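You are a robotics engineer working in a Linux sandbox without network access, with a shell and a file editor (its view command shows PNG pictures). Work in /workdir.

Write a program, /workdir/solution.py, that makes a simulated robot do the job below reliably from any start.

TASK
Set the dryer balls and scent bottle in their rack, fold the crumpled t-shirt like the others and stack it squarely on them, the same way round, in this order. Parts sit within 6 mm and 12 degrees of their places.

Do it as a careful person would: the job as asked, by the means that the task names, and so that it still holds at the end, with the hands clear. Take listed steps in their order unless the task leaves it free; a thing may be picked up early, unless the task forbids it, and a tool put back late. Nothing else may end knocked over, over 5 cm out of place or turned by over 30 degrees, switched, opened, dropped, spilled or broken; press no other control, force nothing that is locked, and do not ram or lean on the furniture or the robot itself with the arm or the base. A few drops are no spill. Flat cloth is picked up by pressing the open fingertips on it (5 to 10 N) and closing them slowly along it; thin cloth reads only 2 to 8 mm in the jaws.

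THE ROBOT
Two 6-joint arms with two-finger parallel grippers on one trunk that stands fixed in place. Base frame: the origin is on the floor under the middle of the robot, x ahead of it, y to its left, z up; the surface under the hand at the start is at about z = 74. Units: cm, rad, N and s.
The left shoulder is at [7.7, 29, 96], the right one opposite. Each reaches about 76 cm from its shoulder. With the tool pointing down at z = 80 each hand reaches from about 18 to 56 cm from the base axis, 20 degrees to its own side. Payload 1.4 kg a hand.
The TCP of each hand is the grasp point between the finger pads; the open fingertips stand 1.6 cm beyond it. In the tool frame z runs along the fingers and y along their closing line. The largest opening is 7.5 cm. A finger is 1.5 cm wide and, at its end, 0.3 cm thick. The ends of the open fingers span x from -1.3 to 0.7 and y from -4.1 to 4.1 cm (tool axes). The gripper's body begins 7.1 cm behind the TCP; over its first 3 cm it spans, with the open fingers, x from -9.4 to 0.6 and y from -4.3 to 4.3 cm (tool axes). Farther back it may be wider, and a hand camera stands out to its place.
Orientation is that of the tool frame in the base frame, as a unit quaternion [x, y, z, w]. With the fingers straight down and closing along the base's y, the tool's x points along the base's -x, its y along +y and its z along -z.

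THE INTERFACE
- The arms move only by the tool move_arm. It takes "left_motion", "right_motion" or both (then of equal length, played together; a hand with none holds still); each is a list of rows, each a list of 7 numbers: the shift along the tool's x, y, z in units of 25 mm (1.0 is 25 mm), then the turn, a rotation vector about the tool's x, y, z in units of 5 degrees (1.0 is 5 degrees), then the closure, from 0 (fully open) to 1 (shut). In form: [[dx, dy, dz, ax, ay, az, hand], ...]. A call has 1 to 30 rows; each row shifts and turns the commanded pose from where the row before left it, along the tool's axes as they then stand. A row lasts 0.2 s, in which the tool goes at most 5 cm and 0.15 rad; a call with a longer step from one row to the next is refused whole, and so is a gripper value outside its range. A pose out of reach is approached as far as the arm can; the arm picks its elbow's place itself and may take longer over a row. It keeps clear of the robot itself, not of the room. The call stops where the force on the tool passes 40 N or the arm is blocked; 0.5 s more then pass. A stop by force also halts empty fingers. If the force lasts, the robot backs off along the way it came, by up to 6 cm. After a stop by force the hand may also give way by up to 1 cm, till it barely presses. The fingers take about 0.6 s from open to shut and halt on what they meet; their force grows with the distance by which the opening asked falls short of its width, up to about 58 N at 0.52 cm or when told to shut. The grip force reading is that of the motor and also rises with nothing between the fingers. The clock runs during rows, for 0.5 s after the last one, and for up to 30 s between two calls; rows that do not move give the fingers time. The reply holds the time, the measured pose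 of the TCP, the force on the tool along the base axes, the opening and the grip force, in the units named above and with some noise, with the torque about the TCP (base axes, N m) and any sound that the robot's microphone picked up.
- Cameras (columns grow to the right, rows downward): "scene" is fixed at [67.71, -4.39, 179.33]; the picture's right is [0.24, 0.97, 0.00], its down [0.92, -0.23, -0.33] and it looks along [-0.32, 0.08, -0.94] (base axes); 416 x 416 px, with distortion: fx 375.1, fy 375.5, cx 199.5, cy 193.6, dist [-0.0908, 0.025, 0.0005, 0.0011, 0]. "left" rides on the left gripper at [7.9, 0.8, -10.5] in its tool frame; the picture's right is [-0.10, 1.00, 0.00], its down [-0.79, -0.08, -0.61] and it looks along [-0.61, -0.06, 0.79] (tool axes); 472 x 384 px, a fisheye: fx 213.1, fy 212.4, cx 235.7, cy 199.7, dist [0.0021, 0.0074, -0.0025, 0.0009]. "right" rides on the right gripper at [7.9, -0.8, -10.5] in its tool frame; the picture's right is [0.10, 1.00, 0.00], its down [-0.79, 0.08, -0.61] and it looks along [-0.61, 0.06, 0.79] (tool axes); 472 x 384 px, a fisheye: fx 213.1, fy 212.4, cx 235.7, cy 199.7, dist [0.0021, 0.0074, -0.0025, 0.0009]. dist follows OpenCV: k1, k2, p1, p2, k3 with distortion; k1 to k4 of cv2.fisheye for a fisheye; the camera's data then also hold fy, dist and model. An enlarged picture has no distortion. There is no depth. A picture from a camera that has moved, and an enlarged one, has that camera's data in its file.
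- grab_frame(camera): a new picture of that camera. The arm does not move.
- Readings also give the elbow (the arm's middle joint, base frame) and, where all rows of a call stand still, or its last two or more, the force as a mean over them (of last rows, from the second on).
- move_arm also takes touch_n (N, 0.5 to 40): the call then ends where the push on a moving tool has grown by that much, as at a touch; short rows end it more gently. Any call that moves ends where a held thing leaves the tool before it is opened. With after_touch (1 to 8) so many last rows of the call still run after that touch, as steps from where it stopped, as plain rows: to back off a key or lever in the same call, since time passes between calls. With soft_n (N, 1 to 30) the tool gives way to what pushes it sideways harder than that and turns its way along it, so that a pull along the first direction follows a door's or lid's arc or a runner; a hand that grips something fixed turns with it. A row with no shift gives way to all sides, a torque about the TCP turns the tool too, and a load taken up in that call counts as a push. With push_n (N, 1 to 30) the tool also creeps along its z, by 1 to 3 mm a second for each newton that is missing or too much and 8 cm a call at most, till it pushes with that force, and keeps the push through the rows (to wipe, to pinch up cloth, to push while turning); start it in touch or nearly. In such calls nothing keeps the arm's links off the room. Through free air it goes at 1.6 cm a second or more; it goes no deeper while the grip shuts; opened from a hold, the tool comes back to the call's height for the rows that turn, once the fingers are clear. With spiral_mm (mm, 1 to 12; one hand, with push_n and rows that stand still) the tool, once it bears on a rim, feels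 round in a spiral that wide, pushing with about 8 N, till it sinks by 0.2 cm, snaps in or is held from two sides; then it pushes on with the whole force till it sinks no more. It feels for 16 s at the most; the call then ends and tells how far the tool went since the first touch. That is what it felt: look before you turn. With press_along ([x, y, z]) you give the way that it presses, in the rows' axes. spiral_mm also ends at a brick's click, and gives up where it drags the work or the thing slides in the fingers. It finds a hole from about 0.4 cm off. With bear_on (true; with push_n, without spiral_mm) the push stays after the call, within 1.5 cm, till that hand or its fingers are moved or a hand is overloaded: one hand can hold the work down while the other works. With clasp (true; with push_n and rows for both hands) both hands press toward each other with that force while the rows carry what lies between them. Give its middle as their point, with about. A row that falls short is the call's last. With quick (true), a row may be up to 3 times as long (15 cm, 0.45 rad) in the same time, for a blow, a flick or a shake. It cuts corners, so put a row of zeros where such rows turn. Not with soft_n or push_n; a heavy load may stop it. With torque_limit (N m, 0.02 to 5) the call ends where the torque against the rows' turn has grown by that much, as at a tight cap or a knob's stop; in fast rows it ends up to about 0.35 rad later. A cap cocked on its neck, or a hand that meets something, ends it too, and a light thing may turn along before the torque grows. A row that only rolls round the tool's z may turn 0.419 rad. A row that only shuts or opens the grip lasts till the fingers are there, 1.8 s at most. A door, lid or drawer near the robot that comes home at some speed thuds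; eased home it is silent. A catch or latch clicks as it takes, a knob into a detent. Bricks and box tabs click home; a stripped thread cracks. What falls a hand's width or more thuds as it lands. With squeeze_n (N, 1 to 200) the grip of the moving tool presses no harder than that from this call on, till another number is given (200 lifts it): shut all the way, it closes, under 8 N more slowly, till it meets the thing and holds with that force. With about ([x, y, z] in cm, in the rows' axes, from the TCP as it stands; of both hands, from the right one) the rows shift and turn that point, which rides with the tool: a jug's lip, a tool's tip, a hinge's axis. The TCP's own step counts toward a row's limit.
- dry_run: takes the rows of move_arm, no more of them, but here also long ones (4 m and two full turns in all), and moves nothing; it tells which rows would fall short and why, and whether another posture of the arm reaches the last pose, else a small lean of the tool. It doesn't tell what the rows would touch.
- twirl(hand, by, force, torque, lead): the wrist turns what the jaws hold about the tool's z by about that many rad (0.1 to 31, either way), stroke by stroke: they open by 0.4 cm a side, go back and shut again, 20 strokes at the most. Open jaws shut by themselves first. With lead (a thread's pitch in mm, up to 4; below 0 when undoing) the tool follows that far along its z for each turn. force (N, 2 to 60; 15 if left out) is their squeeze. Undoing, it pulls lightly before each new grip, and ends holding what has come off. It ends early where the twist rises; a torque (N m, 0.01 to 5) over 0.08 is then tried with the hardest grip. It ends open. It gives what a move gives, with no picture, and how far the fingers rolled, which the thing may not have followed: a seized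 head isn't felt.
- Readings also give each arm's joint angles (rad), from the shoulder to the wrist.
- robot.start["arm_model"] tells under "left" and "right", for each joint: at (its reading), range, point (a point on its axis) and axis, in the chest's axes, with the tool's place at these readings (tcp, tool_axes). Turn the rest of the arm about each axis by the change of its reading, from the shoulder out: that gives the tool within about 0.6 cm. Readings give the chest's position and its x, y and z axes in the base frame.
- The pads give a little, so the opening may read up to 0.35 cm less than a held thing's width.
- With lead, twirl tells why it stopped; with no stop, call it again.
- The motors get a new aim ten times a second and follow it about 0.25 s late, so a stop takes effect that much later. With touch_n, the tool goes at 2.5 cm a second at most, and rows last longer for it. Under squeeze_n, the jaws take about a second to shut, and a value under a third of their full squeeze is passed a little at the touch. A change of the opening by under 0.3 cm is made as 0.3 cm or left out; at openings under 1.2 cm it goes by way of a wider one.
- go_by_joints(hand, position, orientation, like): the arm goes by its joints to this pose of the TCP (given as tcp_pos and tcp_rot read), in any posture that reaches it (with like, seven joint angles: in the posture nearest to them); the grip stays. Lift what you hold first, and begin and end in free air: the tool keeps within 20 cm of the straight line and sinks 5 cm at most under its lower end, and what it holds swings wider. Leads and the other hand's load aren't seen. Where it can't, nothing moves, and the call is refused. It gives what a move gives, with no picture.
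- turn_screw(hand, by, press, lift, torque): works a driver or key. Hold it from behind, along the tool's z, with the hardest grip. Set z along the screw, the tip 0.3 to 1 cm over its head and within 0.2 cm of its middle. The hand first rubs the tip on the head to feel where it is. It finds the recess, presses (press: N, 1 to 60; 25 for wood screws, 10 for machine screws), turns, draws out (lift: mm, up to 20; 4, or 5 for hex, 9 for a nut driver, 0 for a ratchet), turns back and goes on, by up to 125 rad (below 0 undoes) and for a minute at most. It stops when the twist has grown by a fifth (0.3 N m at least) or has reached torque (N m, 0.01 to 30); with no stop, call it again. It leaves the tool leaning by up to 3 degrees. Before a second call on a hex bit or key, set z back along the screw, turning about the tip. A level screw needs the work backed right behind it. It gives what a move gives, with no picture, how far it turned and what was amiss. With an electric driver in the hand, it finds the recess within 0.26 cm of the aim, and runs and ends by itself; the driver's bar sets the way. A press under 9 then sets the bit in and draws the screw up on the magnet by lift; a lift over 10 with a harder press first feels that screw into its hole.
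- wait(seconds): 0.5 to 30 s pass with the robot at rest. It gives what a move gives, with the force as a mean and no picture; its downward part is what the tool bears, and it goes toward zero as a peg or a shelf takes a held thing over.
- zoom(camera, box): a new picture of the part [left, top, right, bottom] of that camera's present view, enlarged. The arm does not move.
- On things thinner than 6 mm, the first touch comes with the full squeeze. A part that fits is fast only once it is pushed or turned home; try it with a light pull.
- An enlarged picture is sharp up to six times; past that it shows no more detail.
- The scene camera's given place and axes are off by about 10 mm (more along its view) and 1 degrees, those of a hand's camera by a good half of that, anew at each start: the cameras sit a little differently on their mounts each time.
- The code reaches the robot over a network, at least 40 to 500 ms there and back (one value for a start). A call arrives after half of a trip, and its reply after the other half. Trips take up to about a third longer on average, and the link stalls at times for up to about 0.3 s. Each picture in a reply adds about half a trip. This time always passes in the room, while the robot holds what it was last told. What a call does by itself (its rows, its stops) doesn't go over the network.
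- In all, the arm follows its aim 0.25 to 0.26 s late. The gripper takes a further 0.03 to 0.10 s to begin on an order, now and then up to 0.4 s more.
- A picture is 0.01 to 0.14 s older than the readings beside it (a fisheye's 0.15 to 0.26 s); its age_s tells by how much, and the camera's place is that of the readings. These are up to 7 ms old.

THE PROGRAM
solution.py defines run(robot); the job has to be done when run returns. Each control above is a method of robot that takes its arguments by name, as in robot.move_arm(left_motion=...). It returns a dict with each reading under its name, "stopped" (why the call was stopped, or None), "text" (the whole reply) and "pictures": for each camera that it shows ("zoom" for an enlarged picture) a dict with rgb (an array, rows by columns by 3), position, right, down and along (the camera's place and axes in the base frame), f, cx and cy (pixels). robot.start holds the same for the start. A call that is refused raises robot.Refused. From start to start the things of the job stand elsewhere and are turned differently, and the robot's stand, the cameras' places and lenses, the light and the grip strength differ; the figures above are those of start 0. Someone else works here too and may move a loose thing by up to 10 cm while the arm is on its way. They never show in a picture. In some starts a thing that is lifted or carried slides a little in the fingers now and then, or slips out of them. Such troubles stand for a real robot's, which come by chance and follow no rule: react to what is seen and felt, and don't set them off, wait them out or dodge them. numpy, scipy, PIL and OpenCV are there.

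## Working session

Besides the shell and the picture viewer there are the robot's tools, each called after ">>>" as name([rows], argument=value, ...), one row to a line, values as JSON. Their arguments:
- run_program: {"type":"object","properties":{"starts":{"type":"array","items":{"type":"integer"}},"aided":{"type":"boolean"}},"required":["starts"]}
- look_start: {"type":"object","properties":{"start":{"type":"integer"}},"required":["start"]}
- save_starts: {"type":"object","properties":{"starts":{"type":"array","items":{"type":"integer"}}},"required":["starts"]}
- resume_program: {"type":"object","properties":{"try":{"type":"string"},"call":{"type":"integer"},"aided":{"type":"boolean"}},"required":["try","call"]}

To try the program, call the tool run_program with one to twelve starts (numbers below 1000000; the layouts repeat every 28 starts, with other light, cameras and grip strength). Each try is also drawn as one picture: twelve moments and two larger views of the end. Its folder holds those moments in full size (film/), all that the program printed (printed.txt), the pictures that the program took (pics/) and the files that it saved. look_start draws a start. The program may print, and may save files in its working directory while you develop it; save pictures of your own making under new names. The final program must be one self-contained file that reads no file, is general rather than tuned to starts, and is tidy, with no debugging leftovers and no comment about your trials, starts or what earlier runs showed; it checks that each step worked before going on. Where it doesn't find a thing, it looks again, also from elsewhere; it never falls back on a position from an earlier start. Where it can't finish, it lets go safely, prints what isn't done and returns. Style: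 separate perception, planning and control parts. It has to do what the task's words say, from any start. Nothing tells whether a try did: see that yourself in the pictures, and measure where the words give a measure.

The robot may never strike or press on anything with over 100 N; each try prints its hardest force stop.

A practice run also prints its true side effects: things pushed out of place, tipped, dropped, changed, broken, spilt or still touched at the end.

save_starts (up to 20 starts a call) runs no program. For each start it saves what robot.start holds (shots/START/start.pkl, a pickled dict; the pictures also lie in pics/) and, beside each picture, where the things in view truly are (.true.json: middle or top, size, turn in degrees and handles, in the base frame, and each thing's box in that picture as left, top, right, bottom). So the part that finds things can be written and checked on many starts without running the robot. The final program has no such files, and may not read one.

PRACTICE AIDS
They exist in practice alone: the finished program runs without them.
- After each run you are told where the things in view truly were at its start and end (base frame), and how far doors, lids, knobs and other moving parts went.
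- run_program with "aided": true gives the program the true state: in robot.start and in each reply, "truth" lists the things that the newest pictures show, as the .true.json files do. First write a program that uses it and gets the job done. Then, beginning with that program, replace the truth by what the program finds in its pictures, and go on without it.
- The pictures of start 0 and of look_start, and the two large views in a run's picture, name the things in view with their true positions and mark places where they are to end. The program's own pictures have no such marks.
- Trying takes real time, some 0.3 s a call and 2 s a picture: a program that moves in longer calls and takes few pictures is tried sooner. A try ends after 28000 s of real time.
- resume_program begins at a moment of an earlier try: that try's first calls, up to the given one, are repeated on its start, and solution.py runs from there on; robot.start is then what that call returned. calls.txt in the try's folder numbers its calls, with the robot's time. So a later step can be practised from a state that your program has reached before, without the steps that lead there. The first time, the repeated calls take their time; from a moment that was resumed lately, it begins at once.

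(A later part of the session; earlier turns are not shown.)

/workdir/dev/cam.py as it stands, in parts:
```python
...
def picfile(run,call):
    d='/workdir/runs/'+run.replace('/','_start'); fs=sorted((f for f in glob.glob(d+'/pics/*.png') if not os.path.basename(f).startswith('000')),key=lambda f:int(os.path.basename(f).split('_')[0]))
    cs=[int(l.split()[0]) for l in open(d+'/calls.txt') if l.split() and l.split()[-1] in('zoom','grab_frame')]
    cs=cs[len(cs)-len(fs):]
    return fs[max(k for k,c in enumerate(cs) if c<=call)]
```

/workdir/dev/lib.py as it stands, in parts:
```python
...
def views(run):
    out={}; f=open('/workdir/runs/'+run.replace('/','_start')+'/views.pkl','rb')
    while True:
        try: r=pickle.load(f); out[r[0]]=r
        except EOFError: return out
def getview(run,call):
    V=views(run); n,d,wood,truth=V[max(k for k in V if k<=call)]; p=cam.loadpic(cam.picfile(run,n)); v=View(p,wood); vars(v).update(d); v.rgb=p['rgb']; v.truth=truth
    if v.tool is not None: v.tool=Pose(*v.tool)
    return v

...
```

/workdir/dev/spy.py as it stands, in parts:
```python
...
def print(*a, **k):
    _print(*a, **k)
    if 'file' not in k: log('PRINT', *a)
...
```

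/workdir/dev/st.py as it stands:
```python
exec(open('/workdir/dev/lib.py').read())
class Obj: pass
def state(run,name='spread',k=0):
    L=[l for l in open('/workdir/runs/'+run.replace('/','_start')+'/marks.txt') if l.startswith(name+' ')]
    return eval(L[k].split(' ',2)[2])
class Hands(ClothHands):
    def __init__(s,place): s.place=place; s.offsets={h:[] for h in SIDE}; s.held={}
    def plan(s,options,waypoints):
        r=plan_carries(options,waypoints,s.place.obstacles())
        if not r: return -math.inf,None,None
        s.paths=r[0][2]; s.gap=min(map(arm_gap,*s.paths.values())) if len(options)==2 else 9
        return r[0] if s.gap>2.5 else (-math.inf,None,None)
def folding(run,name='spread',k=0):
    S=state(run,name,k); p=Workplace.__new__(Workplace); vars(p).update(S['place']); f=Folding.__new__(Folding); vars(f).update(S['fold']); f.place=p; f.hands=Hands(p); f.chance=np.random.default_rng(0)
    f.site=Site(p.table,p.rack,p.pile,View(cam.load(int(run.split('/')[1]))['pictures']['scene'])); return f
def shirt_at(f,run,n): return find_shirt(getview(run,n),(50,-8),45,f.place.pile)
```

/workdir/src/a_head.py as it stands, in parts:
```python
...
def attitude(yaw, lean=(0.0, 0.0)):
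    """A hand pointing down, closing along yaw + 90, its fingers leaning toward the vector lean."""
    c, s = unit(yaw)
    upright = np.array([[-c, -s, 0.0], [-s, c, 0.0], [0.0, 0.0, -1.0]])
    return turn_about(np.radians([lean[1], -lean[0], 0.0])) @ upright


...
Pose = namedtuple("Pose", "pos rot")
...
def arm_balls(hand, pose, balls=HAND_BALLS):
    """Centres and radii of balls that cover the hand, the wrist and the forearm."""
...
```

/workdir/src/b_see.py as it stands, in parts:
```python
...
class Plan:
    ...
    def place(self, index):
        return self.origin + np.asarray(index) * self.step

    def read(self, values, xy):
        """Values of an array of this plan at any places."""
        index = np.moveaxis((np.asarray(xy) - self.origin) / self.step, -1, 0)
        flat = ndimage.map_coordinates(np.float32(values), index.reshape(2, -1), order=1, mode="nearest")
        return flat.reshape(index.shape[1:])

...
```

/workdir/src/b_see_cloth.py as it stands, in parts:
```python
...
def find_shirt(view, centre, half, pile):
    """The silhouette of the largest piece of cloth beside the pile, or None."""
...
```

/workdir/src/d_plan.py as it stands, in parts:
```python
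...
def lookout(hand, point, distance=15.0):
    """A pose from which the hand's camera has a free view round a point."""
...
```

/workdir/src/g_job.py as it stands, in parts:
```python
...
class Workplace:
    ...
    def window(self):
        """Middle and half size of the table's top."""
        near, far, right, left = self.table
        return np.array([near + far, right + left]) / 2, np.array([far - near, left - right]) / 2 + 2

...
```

View /workdir/runs/056_start9/film.png

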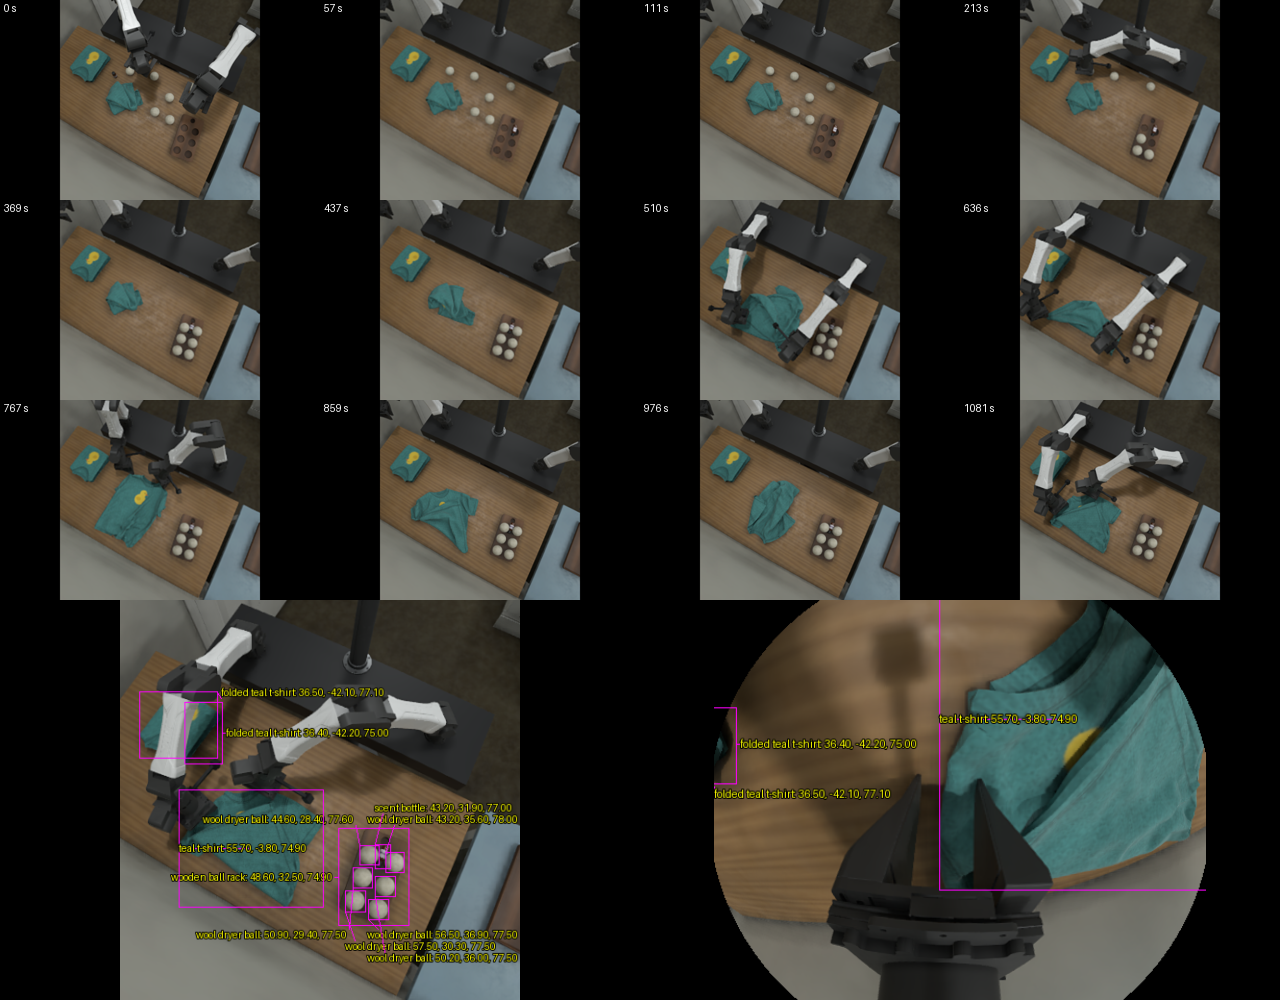

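```bash
cd /workdir/dev; cat > t45.py <<'EOF'
exec(open('/workdir/dev/st.py').read())
for s in (0,1,3,5,7,9,13,16,17,19,22,24):
    P=state(f'056/{s}')['place']; print(s,np.array(P['table']),'pile',P['pile'].origin,'rack',P['rack'].origin)
for p in ((20,-57,96),(20,-60.7,96.7),(20,-62.2,96.3),(22,-51,96)):
    c,r=arm_balls('right',Pose(np.array(p,float),attitude(-60.))); print(p,(c[:,1]-r).min().round(1),(c[:,1]-r).argmin(),len(r))
for y in (-50,-70):
    q=lookout('right',(50,y,74.),25.); c,r=arm_balls('right',q); print(y,q.pos,(c[:,1]-r).min())
q=lookout('right',(36.5,-42,78.),20.); c,r=arm_balls('right',q); print(q.pos,(c[:,1]-r).min())
EOF
python t45.py; sed -n 150,200p ../src/a_head.py; grep -n "def find_table" -A22 ../src/b_see.py
```

```text
0 [ 24.    84.25 -64.    46.  ] pile [ 56.16 -53.74] rack [43.21 32.4 ]
1 [ 32.25  93.25 -76.75  46.5 ] pile [ 52.29 -48.26] rack [61.52 28.53]
3 [ 30.25  90.75 -52.25  47.  ] pile [ 61.15 -54.17] rack [42.09 29.43]
5 [ 25.25  86.   -92.    26.75] pile [ 47.11 -74.62] rack [41.15  0.38]
7 [ 19.5  80.  -80.   42.5] pile [ 39.25 -49.14] rack [58.39 24.27]
9 [ 14.25  75.   -70.75  52.  ] pile [ 35.85 -42.21] rack [48.14 32.3 ]
13 [ 25.25  86.25 -63.75  41.5 ] pile [ 47.68 -59.58] rack [42.08 22.06]
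16 [ 29.5   90.   -79.25  41.75] pile [ 56.04 -57.02] rack [56.31 26.01]
17 [ 20.75  80.25 -52.75  52.  ] pile [ 45.74 -37.25] rack [40.36 35.44]
19 [ 19.    79.5  -55.25  42.  ] pile [ 43.07 -47.2 ] rack [38.36 22.04]
22 [ 16.5   76.75 -65.75  56.25] pile [ 41.9  -36.07] rack [36.28 35.18]
24 [ 15.    74.75 -52.5   52.  ] pile [ 44.18 -45.33] rack [34.12 36.91]
(20, -57, 96) -70.2 9 17
(20, -60.7, 96.7) -74.0 9 17
(20, -62.2, 96.3) -75.6 9 17
(22, -51, 96) -63.7 9 17
-50 [ 47.14 -48.7   98.98] -55.06351033873703
-70 [ 43.89 -64.44  97.78] -70.02777441426686
[ 38.64 -42.84  98.09] -50.26798592696176
    (xx, yx, zx), (xy, yy, zy), (_, _, zz) = pose.rot.tolist()
    pitch = math.atan2(zx * c + zy * s, zz) % (2 * math.pi)
    out = math.hypot(wx, wy) - 2.0 - WRIST_LINK * math.sin(pitch)
    up = wz - WRIST_LINK * math.cos(pitch)
    cosine = (out ** 2 + up ** 2 - UPPER_ARM ** 2 - FOREARM ** 2) / (2 * UPPER_ARM * FOREARM)
    if abs(cosine) >= 1:
        return None
    bend = math.acos(cosine)
    shoulder = math.atan2(out, up) - math.atan2(FOREARM * math.sin(bend), UPPER_ARM + FOREARM * cosine)
    elbow = bend + ELBOW_BEND
    sway = math.asin(max(-1.0, min(1.0, zy * c - zx * s)))
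    roll = math.atan2(xy * c - xx * s, yy * c - yx * s)
    return -side * swing, shoulder, elbow, pitch - shoulder - elbow, math.pi / 2 + side * sway, -side * roll


def body_gap(pose):
    """The free space between a hand and the robot's stand, trunk and shoulders."""
    centres, radii = hand_balls(pose)
    x, y, z = centres.T
    stand = np.maximum(x - 18.3, np.maximum(z - 86.3, np.abs(y) - 44.0)) + STAND_ALLOWANCES
    trunk = np.maximum(x - np.interp(z, (94.0, 99.0), (10.0, 14.5)), np.abs(y) - 20.0)
    shoulder = np.hypot(x - 7.7, np.abs(y) - 30.0) - 6.0 + np.maximum(z - 99.0, 0.0)
    return (np.minimum(np.minimum(stand, trunk), shoulder) - radii).min()


def reachable(hand, pose, margin=0.06):
    """Whether the arm can take this pose, clear of its joints' ends and of the robot's body."""
    angles = joints(hand, pose)
    if angles is None or not all(lo + margin < q < hi - margin for lo, q, hi in zip(JOINT_LOW, angles, JOINT_HIGH)):
        return False
    return pose.pos[0] > 38.0 or body_gap(pose) > 25.0 * margin


HAND_BALLS = np.array([  # x, y, z in the tool frame and radius of the balls that fill a hand
    (-1.5, 0.0, -3.5, 2.0), (-1.5, -3.0, -8.5, 2.2), (-1.5, 3.0, -8.5, 2.2), (-7.2, -2.2, -8.8, 2.2),
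    (-7.2, 2.2, -8.8, 2.2), (-4.4, 0.0, -11.0, 4.6), (-4.4, 0.0, -16.6, 5.0), (8.2, 0.0, -10.8, 2.0),
    (3.5, 0.0, -13.5, 1.2)])
STAND_ALLOWANCES = np.array([1.4, 0.0, 0.0, 0.0, 0.0, 0.0, 0.0, 1.2, 0.0])  # the fingers and the camera may pass closer
HAND_CORNERS = np.array([  # the same for the parts of a hand that stand out most
    (2.2, -3.8, 0.6, 1.4), (2.2, 3.8, 0.6, 1.4), (-7.7, -2.1, -3.8, 0.7), (-7.7, 2.1, -3.8, 0.7), (0.9, -6.4, -6.0, 0.5), (0.9, 6.4, -6.0, 0.5),
    (-8.6, -5.4, -6.5, 1.2), (-8.6, 5.4, -6.5, 1.2), (-4.7, 0.0, -8.0, 2.0), (3.4, 0.0, -12.4, 0.7), (9.7, 0.0, -12.5, 0.5), (7.6, 0.0, -14.0, 0.3)])
ARM_RADII = np.array([3.65, 3.45, 5.0, 5.0, 4.5, 4.5, 4.5, 5.0])


def hand_balls(pose, balls=HAND_BALLS):
    return pose.pos + balls[:, :3] @ pose.rot.T, balls[:, 3]


def arm_balls(hand, pose, balls=HAND_BALLS):
    """Centres and radii of balls that cover the hand, the wrist and the forearm."""
    centres, radii = hand_balls(pose, balls)
189:def find_table(view):
190-    """The table's edges; one that is out of view is put where the view ends."""
191-    plan = Plan(view, (52.0, -12.0), (45.0, 80.0), TABLE_Z, 0.25)
192-    top = np.maximum(plan.wooden(), np.maximum(plan.teal() * (plan.xy[..., 1] < 20), plan.yellow()))
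193-
194-    def span(profile, places):
195-        gain = np.concatenate([[0.0], np.cumsum(profile - 0.5)])
196-        end = np.argmax(gain - np.minimum.accumulate(gain))
197-        return places[np.argmin(gain[:end + 1])], places[end - 1]
198-
199-    def share(axis, wanted):
200-        known = plan.seen & wanted
201-        return (top * known).sum(axis=axis) / np.maximum(known.sum(axis=axis), 1)
202-
203-    near, far = span(share(1, np.abs(plan.xy[..., 1] + 5) < 28), plan.xy[:, 0, 0])
204-    right, left = span(share(0, np.abs(plan.xy[..., 0] - (near + far) / 2) < 26), plan.xy[0, :, 1])
205-    return Table(*map(float, (near, far, right, left)))
206-
207-
208-def on_table(table, xy, margin=0.0):
209-    x, y = np.moveaxis(np.asarray(xy)[..., :2], -1, 0)
210-    return (x > table.near + margin) & (x < table.far - margin) & (y < table.left - max(margin, 0.0))
211-
```

```bash
cd /workdir/dev; cat > t46.py <<'EOF'
exec(open('/workdir/dev/st.py').read())
f=folding('056/3'); V=views('056/3')
for n in sorted(V):
    if 283<n<314:
        v=getview('056/3',n); s=find_shirt(v,(49,-5),33,f.place.pile)
        if s: 
            bad=s.rim[s.plan.read(ndimage.binary_erosion(s.plan.seen, iterations=3), s.rim)<.5]; print(n,cam.picfile('056/3',n)[-12:],'%.0f'%s.area,s.whole,len(bad),bad[::max(1,len(bad)//4)].round().tolist())
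print(f.place.window())
EOF
python t46.py; grep -n "def sees" -A14 ../src/b_see.py
```

```text
285 23_right.png 1039 False 240 [[33.0, -9.0], [47.0, 9.0], [59.0, 21.0], [60.0, 23.0]]
292 31_scene.png 1200 True 3 [[29.0, 2.0], [29.0, 1.0], [28.0, 1.0]]
293 332_zoom.png 1197 False 9 [[30.0, 5.0], [29.0, 4.0], [29.0, 2.0], [29.0, 1.0], [29.0, -0.0]]
294 333_zoom.png 780 False 70 [[31.0, -14.0], [32.0, -14.0], [73.0, -2.0], [73.0, -2.0], [28.0, -1.0]]
295 334_zoom.png 1198 False 11 [[29.0, 3.0], [29.0, 2.0], [29.0, 1.0], [29.0, 0.0], [28.0, -1.0], [28.0, -2.0]]
296 335_zoom.png 1197 False 12 [[71.0, 8.0], [29.0, 3.0], [29.0, 2.0], [29.0, 0.0]]
297 336_zoom.png 1197 False 16 [[71.0, 8.0], [30.0, 4.0], [29.0, 3.0], [29.0, 1.0]]
298 337_zoom.png 1197 False 12 [[30.0, 5.0], [29.0, 3.0], [29.0, 1.0], [29.0, -0.0]]
299 338_zoom.png 1197 False 14 [[71.0, 8.0], [30.0, 5.0], [29.0, 3.0], [29.0, 2.0], [29.0, 0.0]]
300 339_zoom.png 1155 False 53 [[72.0, -10.0], [73.0, -10.0], [67.0, 11.0], [67.0, 11.0], [28.0, -1.0]]
301 340_zoom.png 1197 False 10 [[71.0, 8.0], [71.0, 9.0], [29.0, 2.0], [29.0, 1.0], [29.0, 0.0]]
303 42_right.png 300 False 21 [[46.0, -22.0], [52.0, -20.0], [72.0, 2.0], [51.0, -20.0], [46.0, -22.0]]
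305 44_right.png 1177 False 98 [[32.0, -8.0], [67.0, -13.0], [77.0, 0.0], [76.0, 3.0], [75.0, 16.0]]
310 349_left.png 1216 False 57 [[71.0, -17.0], [72.0, -11.0], [72.0, 4.0], [33.0, 8.0], [28.0, -1.0]]
312 351_left.png 566 False 29 [[40.0, 14.0], [65.0, -20.0], [65.0, -20.0], [65.0, -20.0], [40.0, 14.0]]
(array([60.5 , -2.62]), array([32.25, 51.62]))
60:    def sees(self, points):
61-        """Whether each point is in plain view."""
62-        uv = np.round(np.clip(self.pixels(points), -1, self.lit.shape[::-1])).astype(int)
63-        seen = np.pad(self.lit, (0, 1))[uv[..., 1], uv[..., 0]]
64-        rays = points - self.position
65-        reach = length(rays)
66-        if self.fisheye:
67-            seen &= rays @ self.axes[2] > 0.48 * reach
68-        if self.tool is not None:
69-            seen &= ~self._behind_own_hand(rays)
70-        for centre, radius in self.screens:
71-            along = rays @ (centre - self.position) / reach
72-            seen &= (length(centre - self.position) ** 2 - along ** 2 > radius ** 2) | (along < 0) | (along > reach)
73-        return seen
74-
```

```bash
cd /workdir; sed -n 1,58p src/b_see.py; sed -n 167,560p src/g_job.py
```

```text
# ----------------------------------------------------------------------------------------------
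# Perception
# ----------------------------------------------------------------------------------------------

FINGER_APEX = np.array([0.6, 3.94, 1.6])
LEVEL_AXES = np.array([(0.0, 1.0, 0.0), (-0.835, 0.0, -0.55), (-0.55, 0.0, 0.835)])
LEVEL_F = 400.0
PICTURE_LAG = 0.45


def ramp(values, zero, one):
    return np.clip((values - zero) / (one - zero), 0.0, 1.0)


def peak_index(values):
    return np.unravel_index(values.argmax(), values.shape)


def tones(rgb):
    """Log brightness, warmth (red over blue) and greenness (green over red)."""
    logs = np.log(rgb.astype(np.float32) + 4)
    return np.stack([logs.mean(axis=-1), logs[..., 0] - logs[..., 2], logs[..., 1] - logs[..., 0]], axis=-1)


class View:
    """A picture with its camera. Tones are counted from those of the bare table."""

    def __init__(self, picture, wood=(0.0, 0.0, 0.0)):
        self.tone = tones(np.asarray(picture["rgb"])) - np.float32(wood)
        self.lit = np.asarray(picture["rgb"]).max(axis=-1) > 6
        self.position = np.array(picture["position"], float)
        self.axes = np.array([picture["right"], picture["down"], picture["along"]], float)
        self.focal = np.array([picture["f"], picture.get("fy", picture["f"])], float)
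        self.centre = np.array([picture["cx"], picture["cy"]], float)
        self.dist, self.fisheye = picture.get("dist"), picture.get("model") == "fisheye"
        self.tool, self.opening, self.screens = None, 0.0, []

    def pixels(self, points):
        x, y, z = np.moveaxis((np.asarray(points, float) - self.position) @ self.axes.T, -1, 0)
        k = self.dist
        if self.fisheye:
            r = np.maximum(np.hypot(x, y), 1e-9)
            t = np.arctan2(r, z)
            scale = t * np.polyval([k[3], k[2], k[1], k[0], 1.0], t * t) / r
            x, y = x * scale, y * scale
        else:
            x, y = x / np.maximum(z, 1e-3), y / np.maximum(z, 1e-3)
            if k is not None:
                r2 = x * x + y * y
                gain = np.polyval([k[4], k[1], k[0], 1.0], r2)
                x, y = (x * gain + 2 * k[2] * x * y + k[3] * (r2 + 2 * x * x),
                        y * gain + k[2] * (r2 + 2 * y * y) + 2 * k[3] * x * y)
        return np.stack([x, y], axis=-1) * self.focal + self.centre

    def tone_at(self, points):
        """The tones at a 2-D array of points."""
        uv = self.pixels(points).astype(np.float32)
        return cv2.remap(self.tone, uv, None, cv2.INTER_LINEAR, borderMode=cv2.BORDER_REPLICATE)
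class Racking:
    """Sets the balls and the bottle in the rack."""

    def __init__(self, place):
        self.place, self.arms, self.eyes = place, place.arms, place.eyes
        self.tilts, self.residuals, self.failed = {}, [], []
        self.held_foot, self.held_up, self.bottle_on_rack = None, None, False

    def run(self):
        """Gives what is left undone."""
        place, failures = self.place, {"ball": 0, "bottle": 0}
        for _ in range(14):
            place.look_at_rack()
            place.look_for_balls()
            if not self.bottle_on_rack and failures["bottle"] < 5:
                place.look_for_bottle()
            log('survey', np.array(place.table), 'balls', len(place.balls), place.filled * 1, place.bottle)  #D
            steps = [("ball", seat, SEATS[seat]) for seat in np.flatnonzero(~place.filled)] * (failures["ball"] < 9)
            steps += [("bottle", None, SOCKET)] * (place.bottle is not None and not place.bottle_seated and failures["bottle"] < 5)
            steps = [step for step in steps if place.balls or step[0] == "bottle"]
            if not steps:
                break
            steps.sort(key=lambda step: (failures[step[0]] // 2, step[0] == "ball", -stretch("left", place.rack.world(step[2]))))
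            for kind, seat, _ in steps:
                try:
                    if kind == "bottle" and place.bottle_axis[2] < 0.5:
                        self.stand_bottle_up()
                        break
                    if kind == "bottle":
                        self.seat_bottle()
                    elif place.balls:
                        self.seat_ball(seat)
                except Trouble as trouble:
                    print(f"Racking a {kind}: {trouble}.")
                    failures[kind] += 1
                    self.put_down_all()
                    break
        if self.residuals:
            self.eyes.offset[:2] += np.median(self.residuals, axis=0)
        empty = int((~place.filled).sum())
        place.balls = [ball for ball in place.balls if on_table(place.table, ball)][:empty]
        return [f"{empty} of the balls not in the rack"] * (empty > 0) + ["the bottle not in the rack"] * (not place.bottle_seated)

    def put_down_all(self):
        """Sets down whatever a hand still holds, on a free spot or else where it is."""
        arms = self.arms
        for hand in SIDE:
            try:
                if arms.closure[hand] == 1 and arms.opening(hand) > 1.0:
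                    self.set_aside(hand)
                elif arms.closure[hand] > 0:
                    arms.shift({hand: (0, 0, max(0.0, SAFE_Z - arms.aim[hand].pos[2]))})
                    arms.set_opening([hand], FULL_OPENING)
            except Trouble as trouble:
                print(f"Putting a thing down: {trouble}.")
                arms.let_go_gently()
                arms.closure[hand] = 0.0

    def set_aside(self, hand):
        """Sets the held ball or bottle down where both hands reach it. Gives that spot."""
        obstacles, options = self.place.obstacles(), []
        for spot in relay_spots(self.place.table, obstacles)[::3]:
            if self.arms.opening(hand) > 3.5:
                grip = best_grip(hand, at(spot, BALL_Z + 0.3), BALL_HOLD, 6.4, obstacles)
            else:
                grip = best_grip(hand, at(spot, TABLE_Z + BOTTLE_WAIST), BOTTLE_HOLD, 4.0, obstacles, [self.tilts[hand]])
            options += [(grip.score - 0.01 * len(options), grip.pose, spot)] if grip else []
        if not options:
            raise Trouble("there is no free spot on the table")
        _, pose, spot = max(options, key=first)
        self.set_down(hand, pose)
        return spot

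    def set_down(self, hand, pose):
        self.arms.travel({hand: raised(pose, 3.0)})
        self.arms.settle({hand: pose.pos + (0, 0, 3.0)}, 0.6, 1)
        self.arms.shift({hand: (0, 0, -3.4 if self.arms.opening(hand) > 3.5 else -4.6)}, 1.0)
        self.let_go(hand)

    def let_go(self, hand):
        self.arms.set_opening([hand], self.arms.opening(hand) + 0.7)
        self.arms.set_opening([hand], min(self.arms.opening(hand) + 1.2, 6.4))
        self.arms.shift({hand: (0, 0, HOVER)})
        self.arms.closure[hand] = 0.0

    def check_hold(self, hand, width):
        if abs(self.arms.opening(hand) - width) > 0.6:
            raise Trouble(f"nothing is held: the {hand} hand reads {self.arms.opening(hand)} cm")

    def sight_hole(self, hand, spot):
        """The hand's view, where it shows a hole of the rack, and the turn that levels it. Follows a rack that has moved."""
        for last_look in (False, True):
            view = self.eyes.hand(hand)
            free = view.screens
            view.screens = free + [(view.tool.pos, view.opening / 2 + 0.6)]
            hole, turn, match = fit_rack(view, self.place.rack, self.place.filled, spot)
            view.screens = free
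            if match < .6: log('   rack match %.2f' % match)  #D
            if match > (0.4 if last_look else 0.5):
                return view, hole, turn
            if not last_look:
                pose, before = self.arms.aim[hand], self.place.rack.world(spot)
                self.place.look_at_rack()
                self.arms.travel({hand: shifted(raised(pose, 1.5), at(self.place.rack.world(spot) - before, 0.0))})
        raise Trouble("the rack is not seen from the hand")

    # The balls

    def choose_ball(self):
        """The hand and the ball that are easiest, the left hand being the one that reaches the rack."""
        options = []
        for hand, (index, ball) in itertools.product(SIDE, enumerate(self.place.balls)):
            grip = best_grip(hand, at(ball, BALL_Z), BALL_HOLD, FULL_OPENING, self.place.obstacles(ball), failed=self.failed)
            if grip:
                doubt = sum(length(ball - other) < 2.0 for other in self.place.false_balls) + (not on_table(self.place.table, ball))
                options.append((grip.score - 0.55 * (hand == "right") - doubt, hand, index, grip))
        if not options:
            raise Trouble("no ball is in reach")
        return max(options, key=first)[1:]

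    def take_ball(self, hand, index, grip):
        place, arms = self.place, self.arms
        expected, leeway = place.balls.pop(index), 3.3 + 1.2 * min(len(self.failed), 2)
        self.failed.append(grip.pose)
        arms.park([OTHER[hand]])
        arms.travel({hand: raised(grip.pose, HOVER)})
        view = self.eyes.hand(hand)
        near = [ball for ball in find_balls(view, place.table, expected, 7.0) if length(ball - expected) < leeway]
        centre, match = fit_ball(view, at(min(near, key=lambda ball: length(ball - expected), default=expected), BALL_Z))
        log('ball', hand, expected, 'tilt', grip.tilt, 'score %.1f' % grip.score, 'seen', centre - at(expected, BALL_Z), '%.2f' % match, len(near), tr('dryer', centre))  #D
        seated = (length(place.rack.world(SEATS[place.filled]) - centre[:2]) < 2.2).any()
        if match < (0.28 if near else 0.6) or length(centre[:2] - expected) > leeway or seated:
            place.false_balls += [expected] * int(not near or seated)
            raise Trouble("the ball is not where it was")
        self.residuals.append(centre[:2] - expected)
        target = centre - arms.pose(hand).rot @ BALL_HOLD
        arms.shift({hand: target + 4.0 * UP - arms.pose(hand).pos})
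        arms.settle({hand: target + 4.0 * UP}, 0.4, 2, (1, 1, 0))
        centre, match = fit_ball(self.eyes.hand(hand), centre)
        if match < .7 or length(centre - arms.pose(hand).rot @ BALL_HOLD - target) > .8: log('   again', centre - arms.pose(hand).rot @ BALL_HOLD - target, '%.2f' % match)  #D
        if match < 0.25:
            raise Trouble("the ball has gone")
        target = centre - arms.pose(hand).rot @ BALL_HOLD
        arms.settle({hand: target}, 0.45, 1, (1, 1, 0))
        arms.shift({hand: target - arms.pose(hand).pos}, 2.0)
        arms.settle({hand: target}, 0.6, 2, (0, 0, 1))
        arms.shut([hand], BALL_FORCE)
        self.check_hold(hand, 2 * BALL_RADIUS - 0.25)
        self.failed.pop()

    def seat_ball(self, seat):
        place, arms = self.place, self.arms
        hand, index, grip = self.choose_ball()
        if hand == "right":
            self.take_ball(hand, index, grip)
            spot = self.set_aside(hand)
            place.balls.append(spot)
            hand, index = "left", -1
            grip = best_grip(hand, at(spot, BALL_Z), BALL_HOLD, FULL_OPENING, place.obstacles(spot))
        put = best_grip(hand, at(place.rack.world(SEATS[seat]), SEATED_BALL_Z + 0.3), BALL_HOLD, 6.4, place.obstacles())
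        if put is None or grip is None:
            raise Trouble("the seat is out of reach")
        self.take_ball(hand, index, grip)
        arms.travel({hand: raised(put.pose, 5.5)})
        self.check_hold(hand, 2 * BALL_RADIUS - 0.25)
        view, hole, turn = self.sight_hole(hand, SEATS[seat])
        way = (hole - view.tool.pos - view.tool.rot @ BALL_HOLD) @ turn
        target = view.tool.pos + way + (SEATED_BALL_Z - RACK_Z + 0.3) * UP
        arms.shift({hand: target + (0, 0, 2.5) - arms.pose(hand).pos})
        arms.settle({hand: target}, 0.4, 2, (1, 1, 0))
        arms.shift({hand: target - arms.pose(hand).pos}, 1.5)
        if arms.load(hand) < 3.0:
            arms.settle({hand: target + 0.4 * UP}, 0.6, 1, (0, 0, 1))
        log('   seat', seat, 'tilt', put.tilt, 'score %.1f' % put.score, 'err', arms.pose(hand).pos - target, 'vs plan', target - put.pose.pos)  #D
        self.check_hold(hand, 2 * BALL_RADIUS - 0.25)
        self.let_go(hand)
        place.filled[seat] = True

    # The bottle

    def take_bottle(self, hand, grip):
        place, arms = self.place, self.arms
        self.failed.append(grip.pose)
        arms.park([OTHER[hand]])
        arms.travel({hand: raised(grip.pose, HOVER)})
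        view = self.eyes.hand(hand)
        guesses = [foot for foot, _ in find_bottle(view, place.bottle, 4.0)[:2]] + [place.bottle]
        foot, up, match = max((fit_bottle(view, guess, 0.7) for guess in guesses), key=last)
        log('bottle', hand, place.bottle, 'tilt', grip.tilt, 'score %.1f' % grip.score, 'seen', foot - place.bottle, '%.2f' % match, tr('bottle', foot))  #D
        if match < 0.65:
            place.false_bottles.append(place.bottle)
            self.bottle_on_rack = False
            raise Trouble("the bottle is not where it was")
        self.tilts[hand] = grip.tilt
        self.grasp_bottle(hand, foot, up)
        self.failed.pop()

    def stand_bottle_up(self):
        """Takes the fallen bottle across its body, turns the hand by a right angle and sets the bottle on its foot."""
        place, arms = self.place, self.arms
        foot, axis, obstacles = place.bottle, place.bottle_axis, place.obstacles(place.bottle)
        plans = [(righting_grips(hand, foot + FALLEN_WAIST * axis, axis, spot, obstacles, self.failed), hand)
                 for spot in relay_spots(place.table, obstacles)[::6] for hand in SIDE]
        plans = [(*plan, hand) for plan, hand in plans if plan]
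        if not plans:
            raise Trouble("the fallen bottle is out of reach")
        _, take, put, hand = max(plans, key=first)
        self.failed.append(take.pose)
        arms.park([OTHER[hand]])
        arms.travel({hand: raised(take.pose, HOVER)})
        view = self.eyes.hand(hand)
        guesses = find_fallen_bottle(view, foot + BOTTLE_HEIGHT / 2 * axis, 7.0, foot[2] - BOTTLE_RADIUS)[:2] + [(foot, axis, None)]
        foot, axis, match = max((fit_bottle(view, guess, 0.6, way, 0.12) for guess, way, _ in guesses), key=last)
        log('fallen', hand, place.bottle, place.bottle_axis, 'tilt', take.tilt, 'score %.1f' % take.score, 'seen', foot - place.bottle, axis, '%.2f' % match, tr('bottle', foot + 3.2 * axis))  #D
        if match < 0.55 or axis @ place.bottle_axis < 0.9:
            place.false_bottles.append(place.bottle)
            raise Trouble("the fallen bottle is not where it was")
        self.tilts[hand] = put.tilt
        self.grasp_bottle(hand, foot, axis, FALLEN_WAIST, FALLEN_HOLD, 0.45)
        self.set_down(hand, put.pose)

    def grasp_bottle(self, hand, foot, up, waist=BOTTLE_WAIST, hold=BOTTLE_HOLD, least_match=0.6):
        """Comes down on the bottle in two steps, looking at it after each, and shuts."""
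        place, arms = self.place, self.arms
        place.bottle, place.bottle_axis, place.bottle_handled, self.bottle_on_rack = None, UP, True, False
        arms.plan_opening([hand], 6.0 if up[2] > 0.5 else 5.0)
        for height in (4.5, 0.0):
            target = foot + waist * up + height * UP - arms.pose(hand).rot @ hold
            arms.shift({hand: target - arms.pose(hand).pos}, 2.0)
            arms.settle({hand: target}, 0.35, 2)
            foot, up, match = fit_bottle(self.eyes.hand(hand), foot, 0.5, up)
            if match < .8: log('   again', foot + waist * up + height * UP - arms.pose(hand).rot @ hold - arms.pose(hand).pos, '%.2f' % match)  #D
            if match < least_match:
                raise Trouble("the bottle has gone")
        tool = arms.pose(hand)
        arms.shut([hand], BOTTLE_FORCE)
        self.check_hold(hand, 2 * BOTTLE_RADIUS - 0.1)
        self.held_foot, self.held_up = (foot - tool.pos) @ tool.rot * (1, 0, 1), up @ tool.rot * (1, 0, 1)
        self.held_up /= length(self.held_up)

    def way_to_socket(self, in_air=False):
        """The true way from the held bottle's foot to the socket's mouth, and the bottle's axis; it may have slid."""
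        self.check_hold("left", 2 * BOTTLE_RADIUS - 0.1)
        view, hole, turn = self.sight_hole("left", SOCKET)
        tool = view.tool
        foot, up = tool.pos + tool.rot @ self.held_foot, tool.rot @ self.held_up
        fits = [fit_bottle(view, foot, spread, up, sway) for spread, sway in ((0.3, 0.04), (0.6, 0.15))]
        slid = last(fits[1]) > last(fits[0]) + 0.1
        if last(fits[int(slid)]) > 0.6:
            foot, up, _ = fits[int(slid)]
        log('   way', (hole - foot) @ turn, 'slid', (foot - view.tool.pos) @ view.tool.rot - self.held_foot, 'up', up @ turn, '%.2f %.2f' % (fits[0][2], fits[1][2]), tb())  #D
        if in_air and slid:
            self.held_foot, self.held_up = (foot - tool.pos) @ tool.rot, up @ tool.rot
        return (hole - foot) @ turn, up @ turn

    def camera_side(self):
        return -at(unit(yaw_and_lean(self.arms.aim["left"].rot)[0]), 0.0)

    def slanted(self, up, slant, most=22.0):
        """The hand's pose that turns the held bottle about its foot, till it leans to the camera by the angle slant."""
        aim, back = self.arms.aim["left"], self.camera_side()
        turn = turn_about(np.cross(UP, back) * math.radians(np.clip(slant - math.degrees(math.asin(up @ back)), -most, most)))
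        foot = aim.pos + aim.rot @ self.held_foot
        return Pose(foot + turn @ (aim.pos - foot), turn @ aim.rot)

    def right_bottle(self, up, slant):
        """Sets the bottle upright in its socket, pressing it down; it leans hardly more than by the slant it came with."""
        arms, back = self.arms, self.camera_side()
        slack = (arms.aim["left"].pos - arms.pose("left").pos) @ back
        pose = shifted(self.slanted(up, 0, slant + 3.0), -0.6 * slack * back - 0.8 * UP * (arms.load("left") < 8.0))
        log('   right', reachable("left", pose, 0.03), 'slack %.1f' % slack)  #D
        arms.move({"left": [pose]}, 1.0)

    def seat_bottle(self):
        """Takes the bottle to its socket, by way of a better spot on the table if the hand would have to lean much."""
        place, arms = self.place, self.arms
        socket, obstacles = at(place.rack.world(SOCKET), RACK_Z - SOCKET_DEPTH), place.obstacles(place.bottle)
        direct = bottle_grips("left", place.bottle, socket, obstacles, self.failed, BOTTLE_SLANTS)
        alone = best_grip("left", socket + BOTTLE_WAIST * UP, BOTTLE_HOLD, 4.0, obstacles, np.add(TILTS, BOTTLE_SLANTS[0]))
        if alone is None:
            raise Trouble("the bottle's socket is out of reach")
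        if direct is None or direct[0] < alone.score - 0.1:
            relays = []
            for spot in at(relay_spots(place.table, obstacles)[::5], TABLE_Z):
                onward = bottle_grips("left", spot, socket, obstacles, self.failed, BOTTLE_SLANTS)
                for hand in SIDE:
                    there = bottle_grips(hand, place.bottle, spot, obstacles, self.failed)
                    if there and onward:
                        relays.append((min(there[0], onward[0]), hand, there, onward, spot))
                if relays and max(relays, key=first)[0] > alone.score - 0.1:
                    break
            if relays and (direct is None or max(relays, key=first)[0] > direct[0] + 0.2):
                _, hand, (_, take, put), direct, spot = max(relays, key=first)
                self.take_bottle(hand, take)
                self.set_down(hand, put.pose)
                place.bottle = spot
        if direct is None:
            raise Trouble("the bottle is out of reach")
        _, take, put = direct
        slant = put.tilt - take.tilt
        self.take_bottle("left", take)
        arms.travel({"left": raised(put.pose, SOCKET_DEPTH + 4.0)})
        log('   socket tilt', put.tilt, slant, 'score %.1f' % put.score, 'foot', self.held_foot)  #D
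        self.insert_bottle(slant)
        for tries in range(4):
            self.let_go("left")
            foot, up = self.inspect_socket(0.7 + 0.2 * tries)
            if place.bottle_seated or not self.bottle_on_rack or tries == 3:
                break
            arms.move({"left": [Pose(arms.aim["left"].pos, put.pose.rot)]})
            self.grasp_bottle("left", foot, up)
            if tries == 1:
                self.insert_bottle(slant)
            else:
                self.right_bottle(self.way_to_socket()[1], slant)
        if not place.bottle_seated:
            raise Trouble("the bottle does not stand in its socket")

    def inspect_socket(self, leeway):
        """Tells from above whether the bottle stands right in its socket, wrong, or not there. Gives its foot and axis."""
        place = self.place
        view, hole, turn = self.sight_hole("left", SOCKET)
        fits = [fit_bottle(view, hole - depth * turn[:, 2], spread, turn[:, 2], sway)
                for depth, spread, sway in ((SOCKET_DEPTH, 0.15, 0.05), (0.8, 0.4, 0.2))]
        foot, up, match = fits[int(last(fits[1]) > last(fits[0]) + 0.12)]
        top = (foot + BOTTLE_HEIGHT * up - hole) @ turn
        log('   socket: top', top, up @ turn, '%.2f %.2f' % (fits[0][2], fits[1][2]), tb())  #D
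        pose, socket = self.arms.aim["left"], at(place.rack.world(SOCKET), RACK_Z - SOCKET_DEPTH)
        scene = place.look_at_rack()
        close = self.eyes.zoom(socket, 11.0)
        sightings = upright_bottles(close, socket, 2.5, floor=socket[2]) + fallen_bottles(close, socket, 9.0, RACK_Z)
        best, offset = max(sightings, key=first, default=Sighting(0.0, socket, UP)), cap_offset(scene, place.rack, place.filled)
        log('   cap offset', offset, [(round(m, 2), u[2]) for m, _, u in sightings], tb())  #D
        self.bottle_on_rack = match > 0.55 and top[2] > 4.5 and (best.up[2] > 0.5 or best.score < 0.72 or match > 0.88)
        if offset is None:
            centred = length(top[:2]) < leeway
        else:
            centred = length(offset) < (0.95 if length(top[:2]) < leeway else 0.65)
        place.bottle_seated = self.bottle_on_rack and centred and top[2] < BOTTLE_HEIGHT - 0.5
        place.bottle = at(place.rack.world(SOCKET), RACK_Z - SOCKET_DEPTH) if self.bottle_on_rack else None
        if place.bottle_seated or not self.bottle_on_rack:
            return foot, up
        self.arms.travel({"left": pose})
        if offset is None or length(top[:2]) > leeway or top[2] > BOTTLE_HEIGHT - 0.5:
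            return foot, up
        view, hole, turn = self.sight_hole("left", SOCKET)
        up = at(offset, (CAP_FOOT + BOTTLE_HEIGHT) / 2)
        return fit_bottle(view, hole - SOCKET_DEPTH * turn[:, 2], 0.2, turn @ up / length(up))[:2]

    def insert_bottle(self, slant):
        """Dips the low edge of the slanted bottle into the socket and draws it down the wall, which centres it."""
        arms, back, short = self.arms, self.camera_side(), 0.9
        for aside in (0.0, 0.0, 0.3, -0.3):
            arms.shift({"left": max(0.0, RACK_Z + BOTTLE_WAIST + 4.0 - arms.aim["left"].pos[2]) * UP})
            way, up = self.way_to_socket(in_air=True)
            arms.move({"left": [shifted(self.slanted(up, slant), way + 2.6 * UP - 0.8 * back)]}, 1.5)
            mouth = self.way_to_socket(in_air=True)[0] + arms.pose("left").pos
            arms.settle({"left": mouth + 1.1 * UP - short * back + aside * np.cross(UP, back)}, 0.15, 4, (1, 1, 0.6))
            arms.shift({"left": (mouth[2] - 0.9 - arms.pose("left").pos[2]) * UP}, 0.5)
            touch = arms.pose("left").pos[2]
            log('   down', arms.pose("left").pos - mouth, arms.reading['left_ft_force'])  #D
            for _ in range(7):
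                moved = arms.pose("left").pos - mouth
                if touch - arms.pose("left").pos[2] > 0.65 or moved[2] < -1.5 or moved @ back > 0.7:
                    break
                arms.shift({"left": 0.7 * back - 0.45 * UP * (arms.load("left") < 7.0)}, 0.35)
            log('   swept', _, arms.pose("left").pos - mouth, arms.reading['left_ft_force'])  #D
            way, up = self.way_to_socket()
            height = arms.pose("left").pos[2]
            if way @ back < 0.1:
                short += 0.5
            elif way[2] > 0.3 and np.average((way[2], mouth[2] - height, touch - height + 0.3), weights=(1, 1, 2)) > 0.65:
                self.right_bottle(up, slant)
                return
        arms.shift({"left": 5.0 * UP})
        raise Trouble("the bottle does not go into its socket")
```

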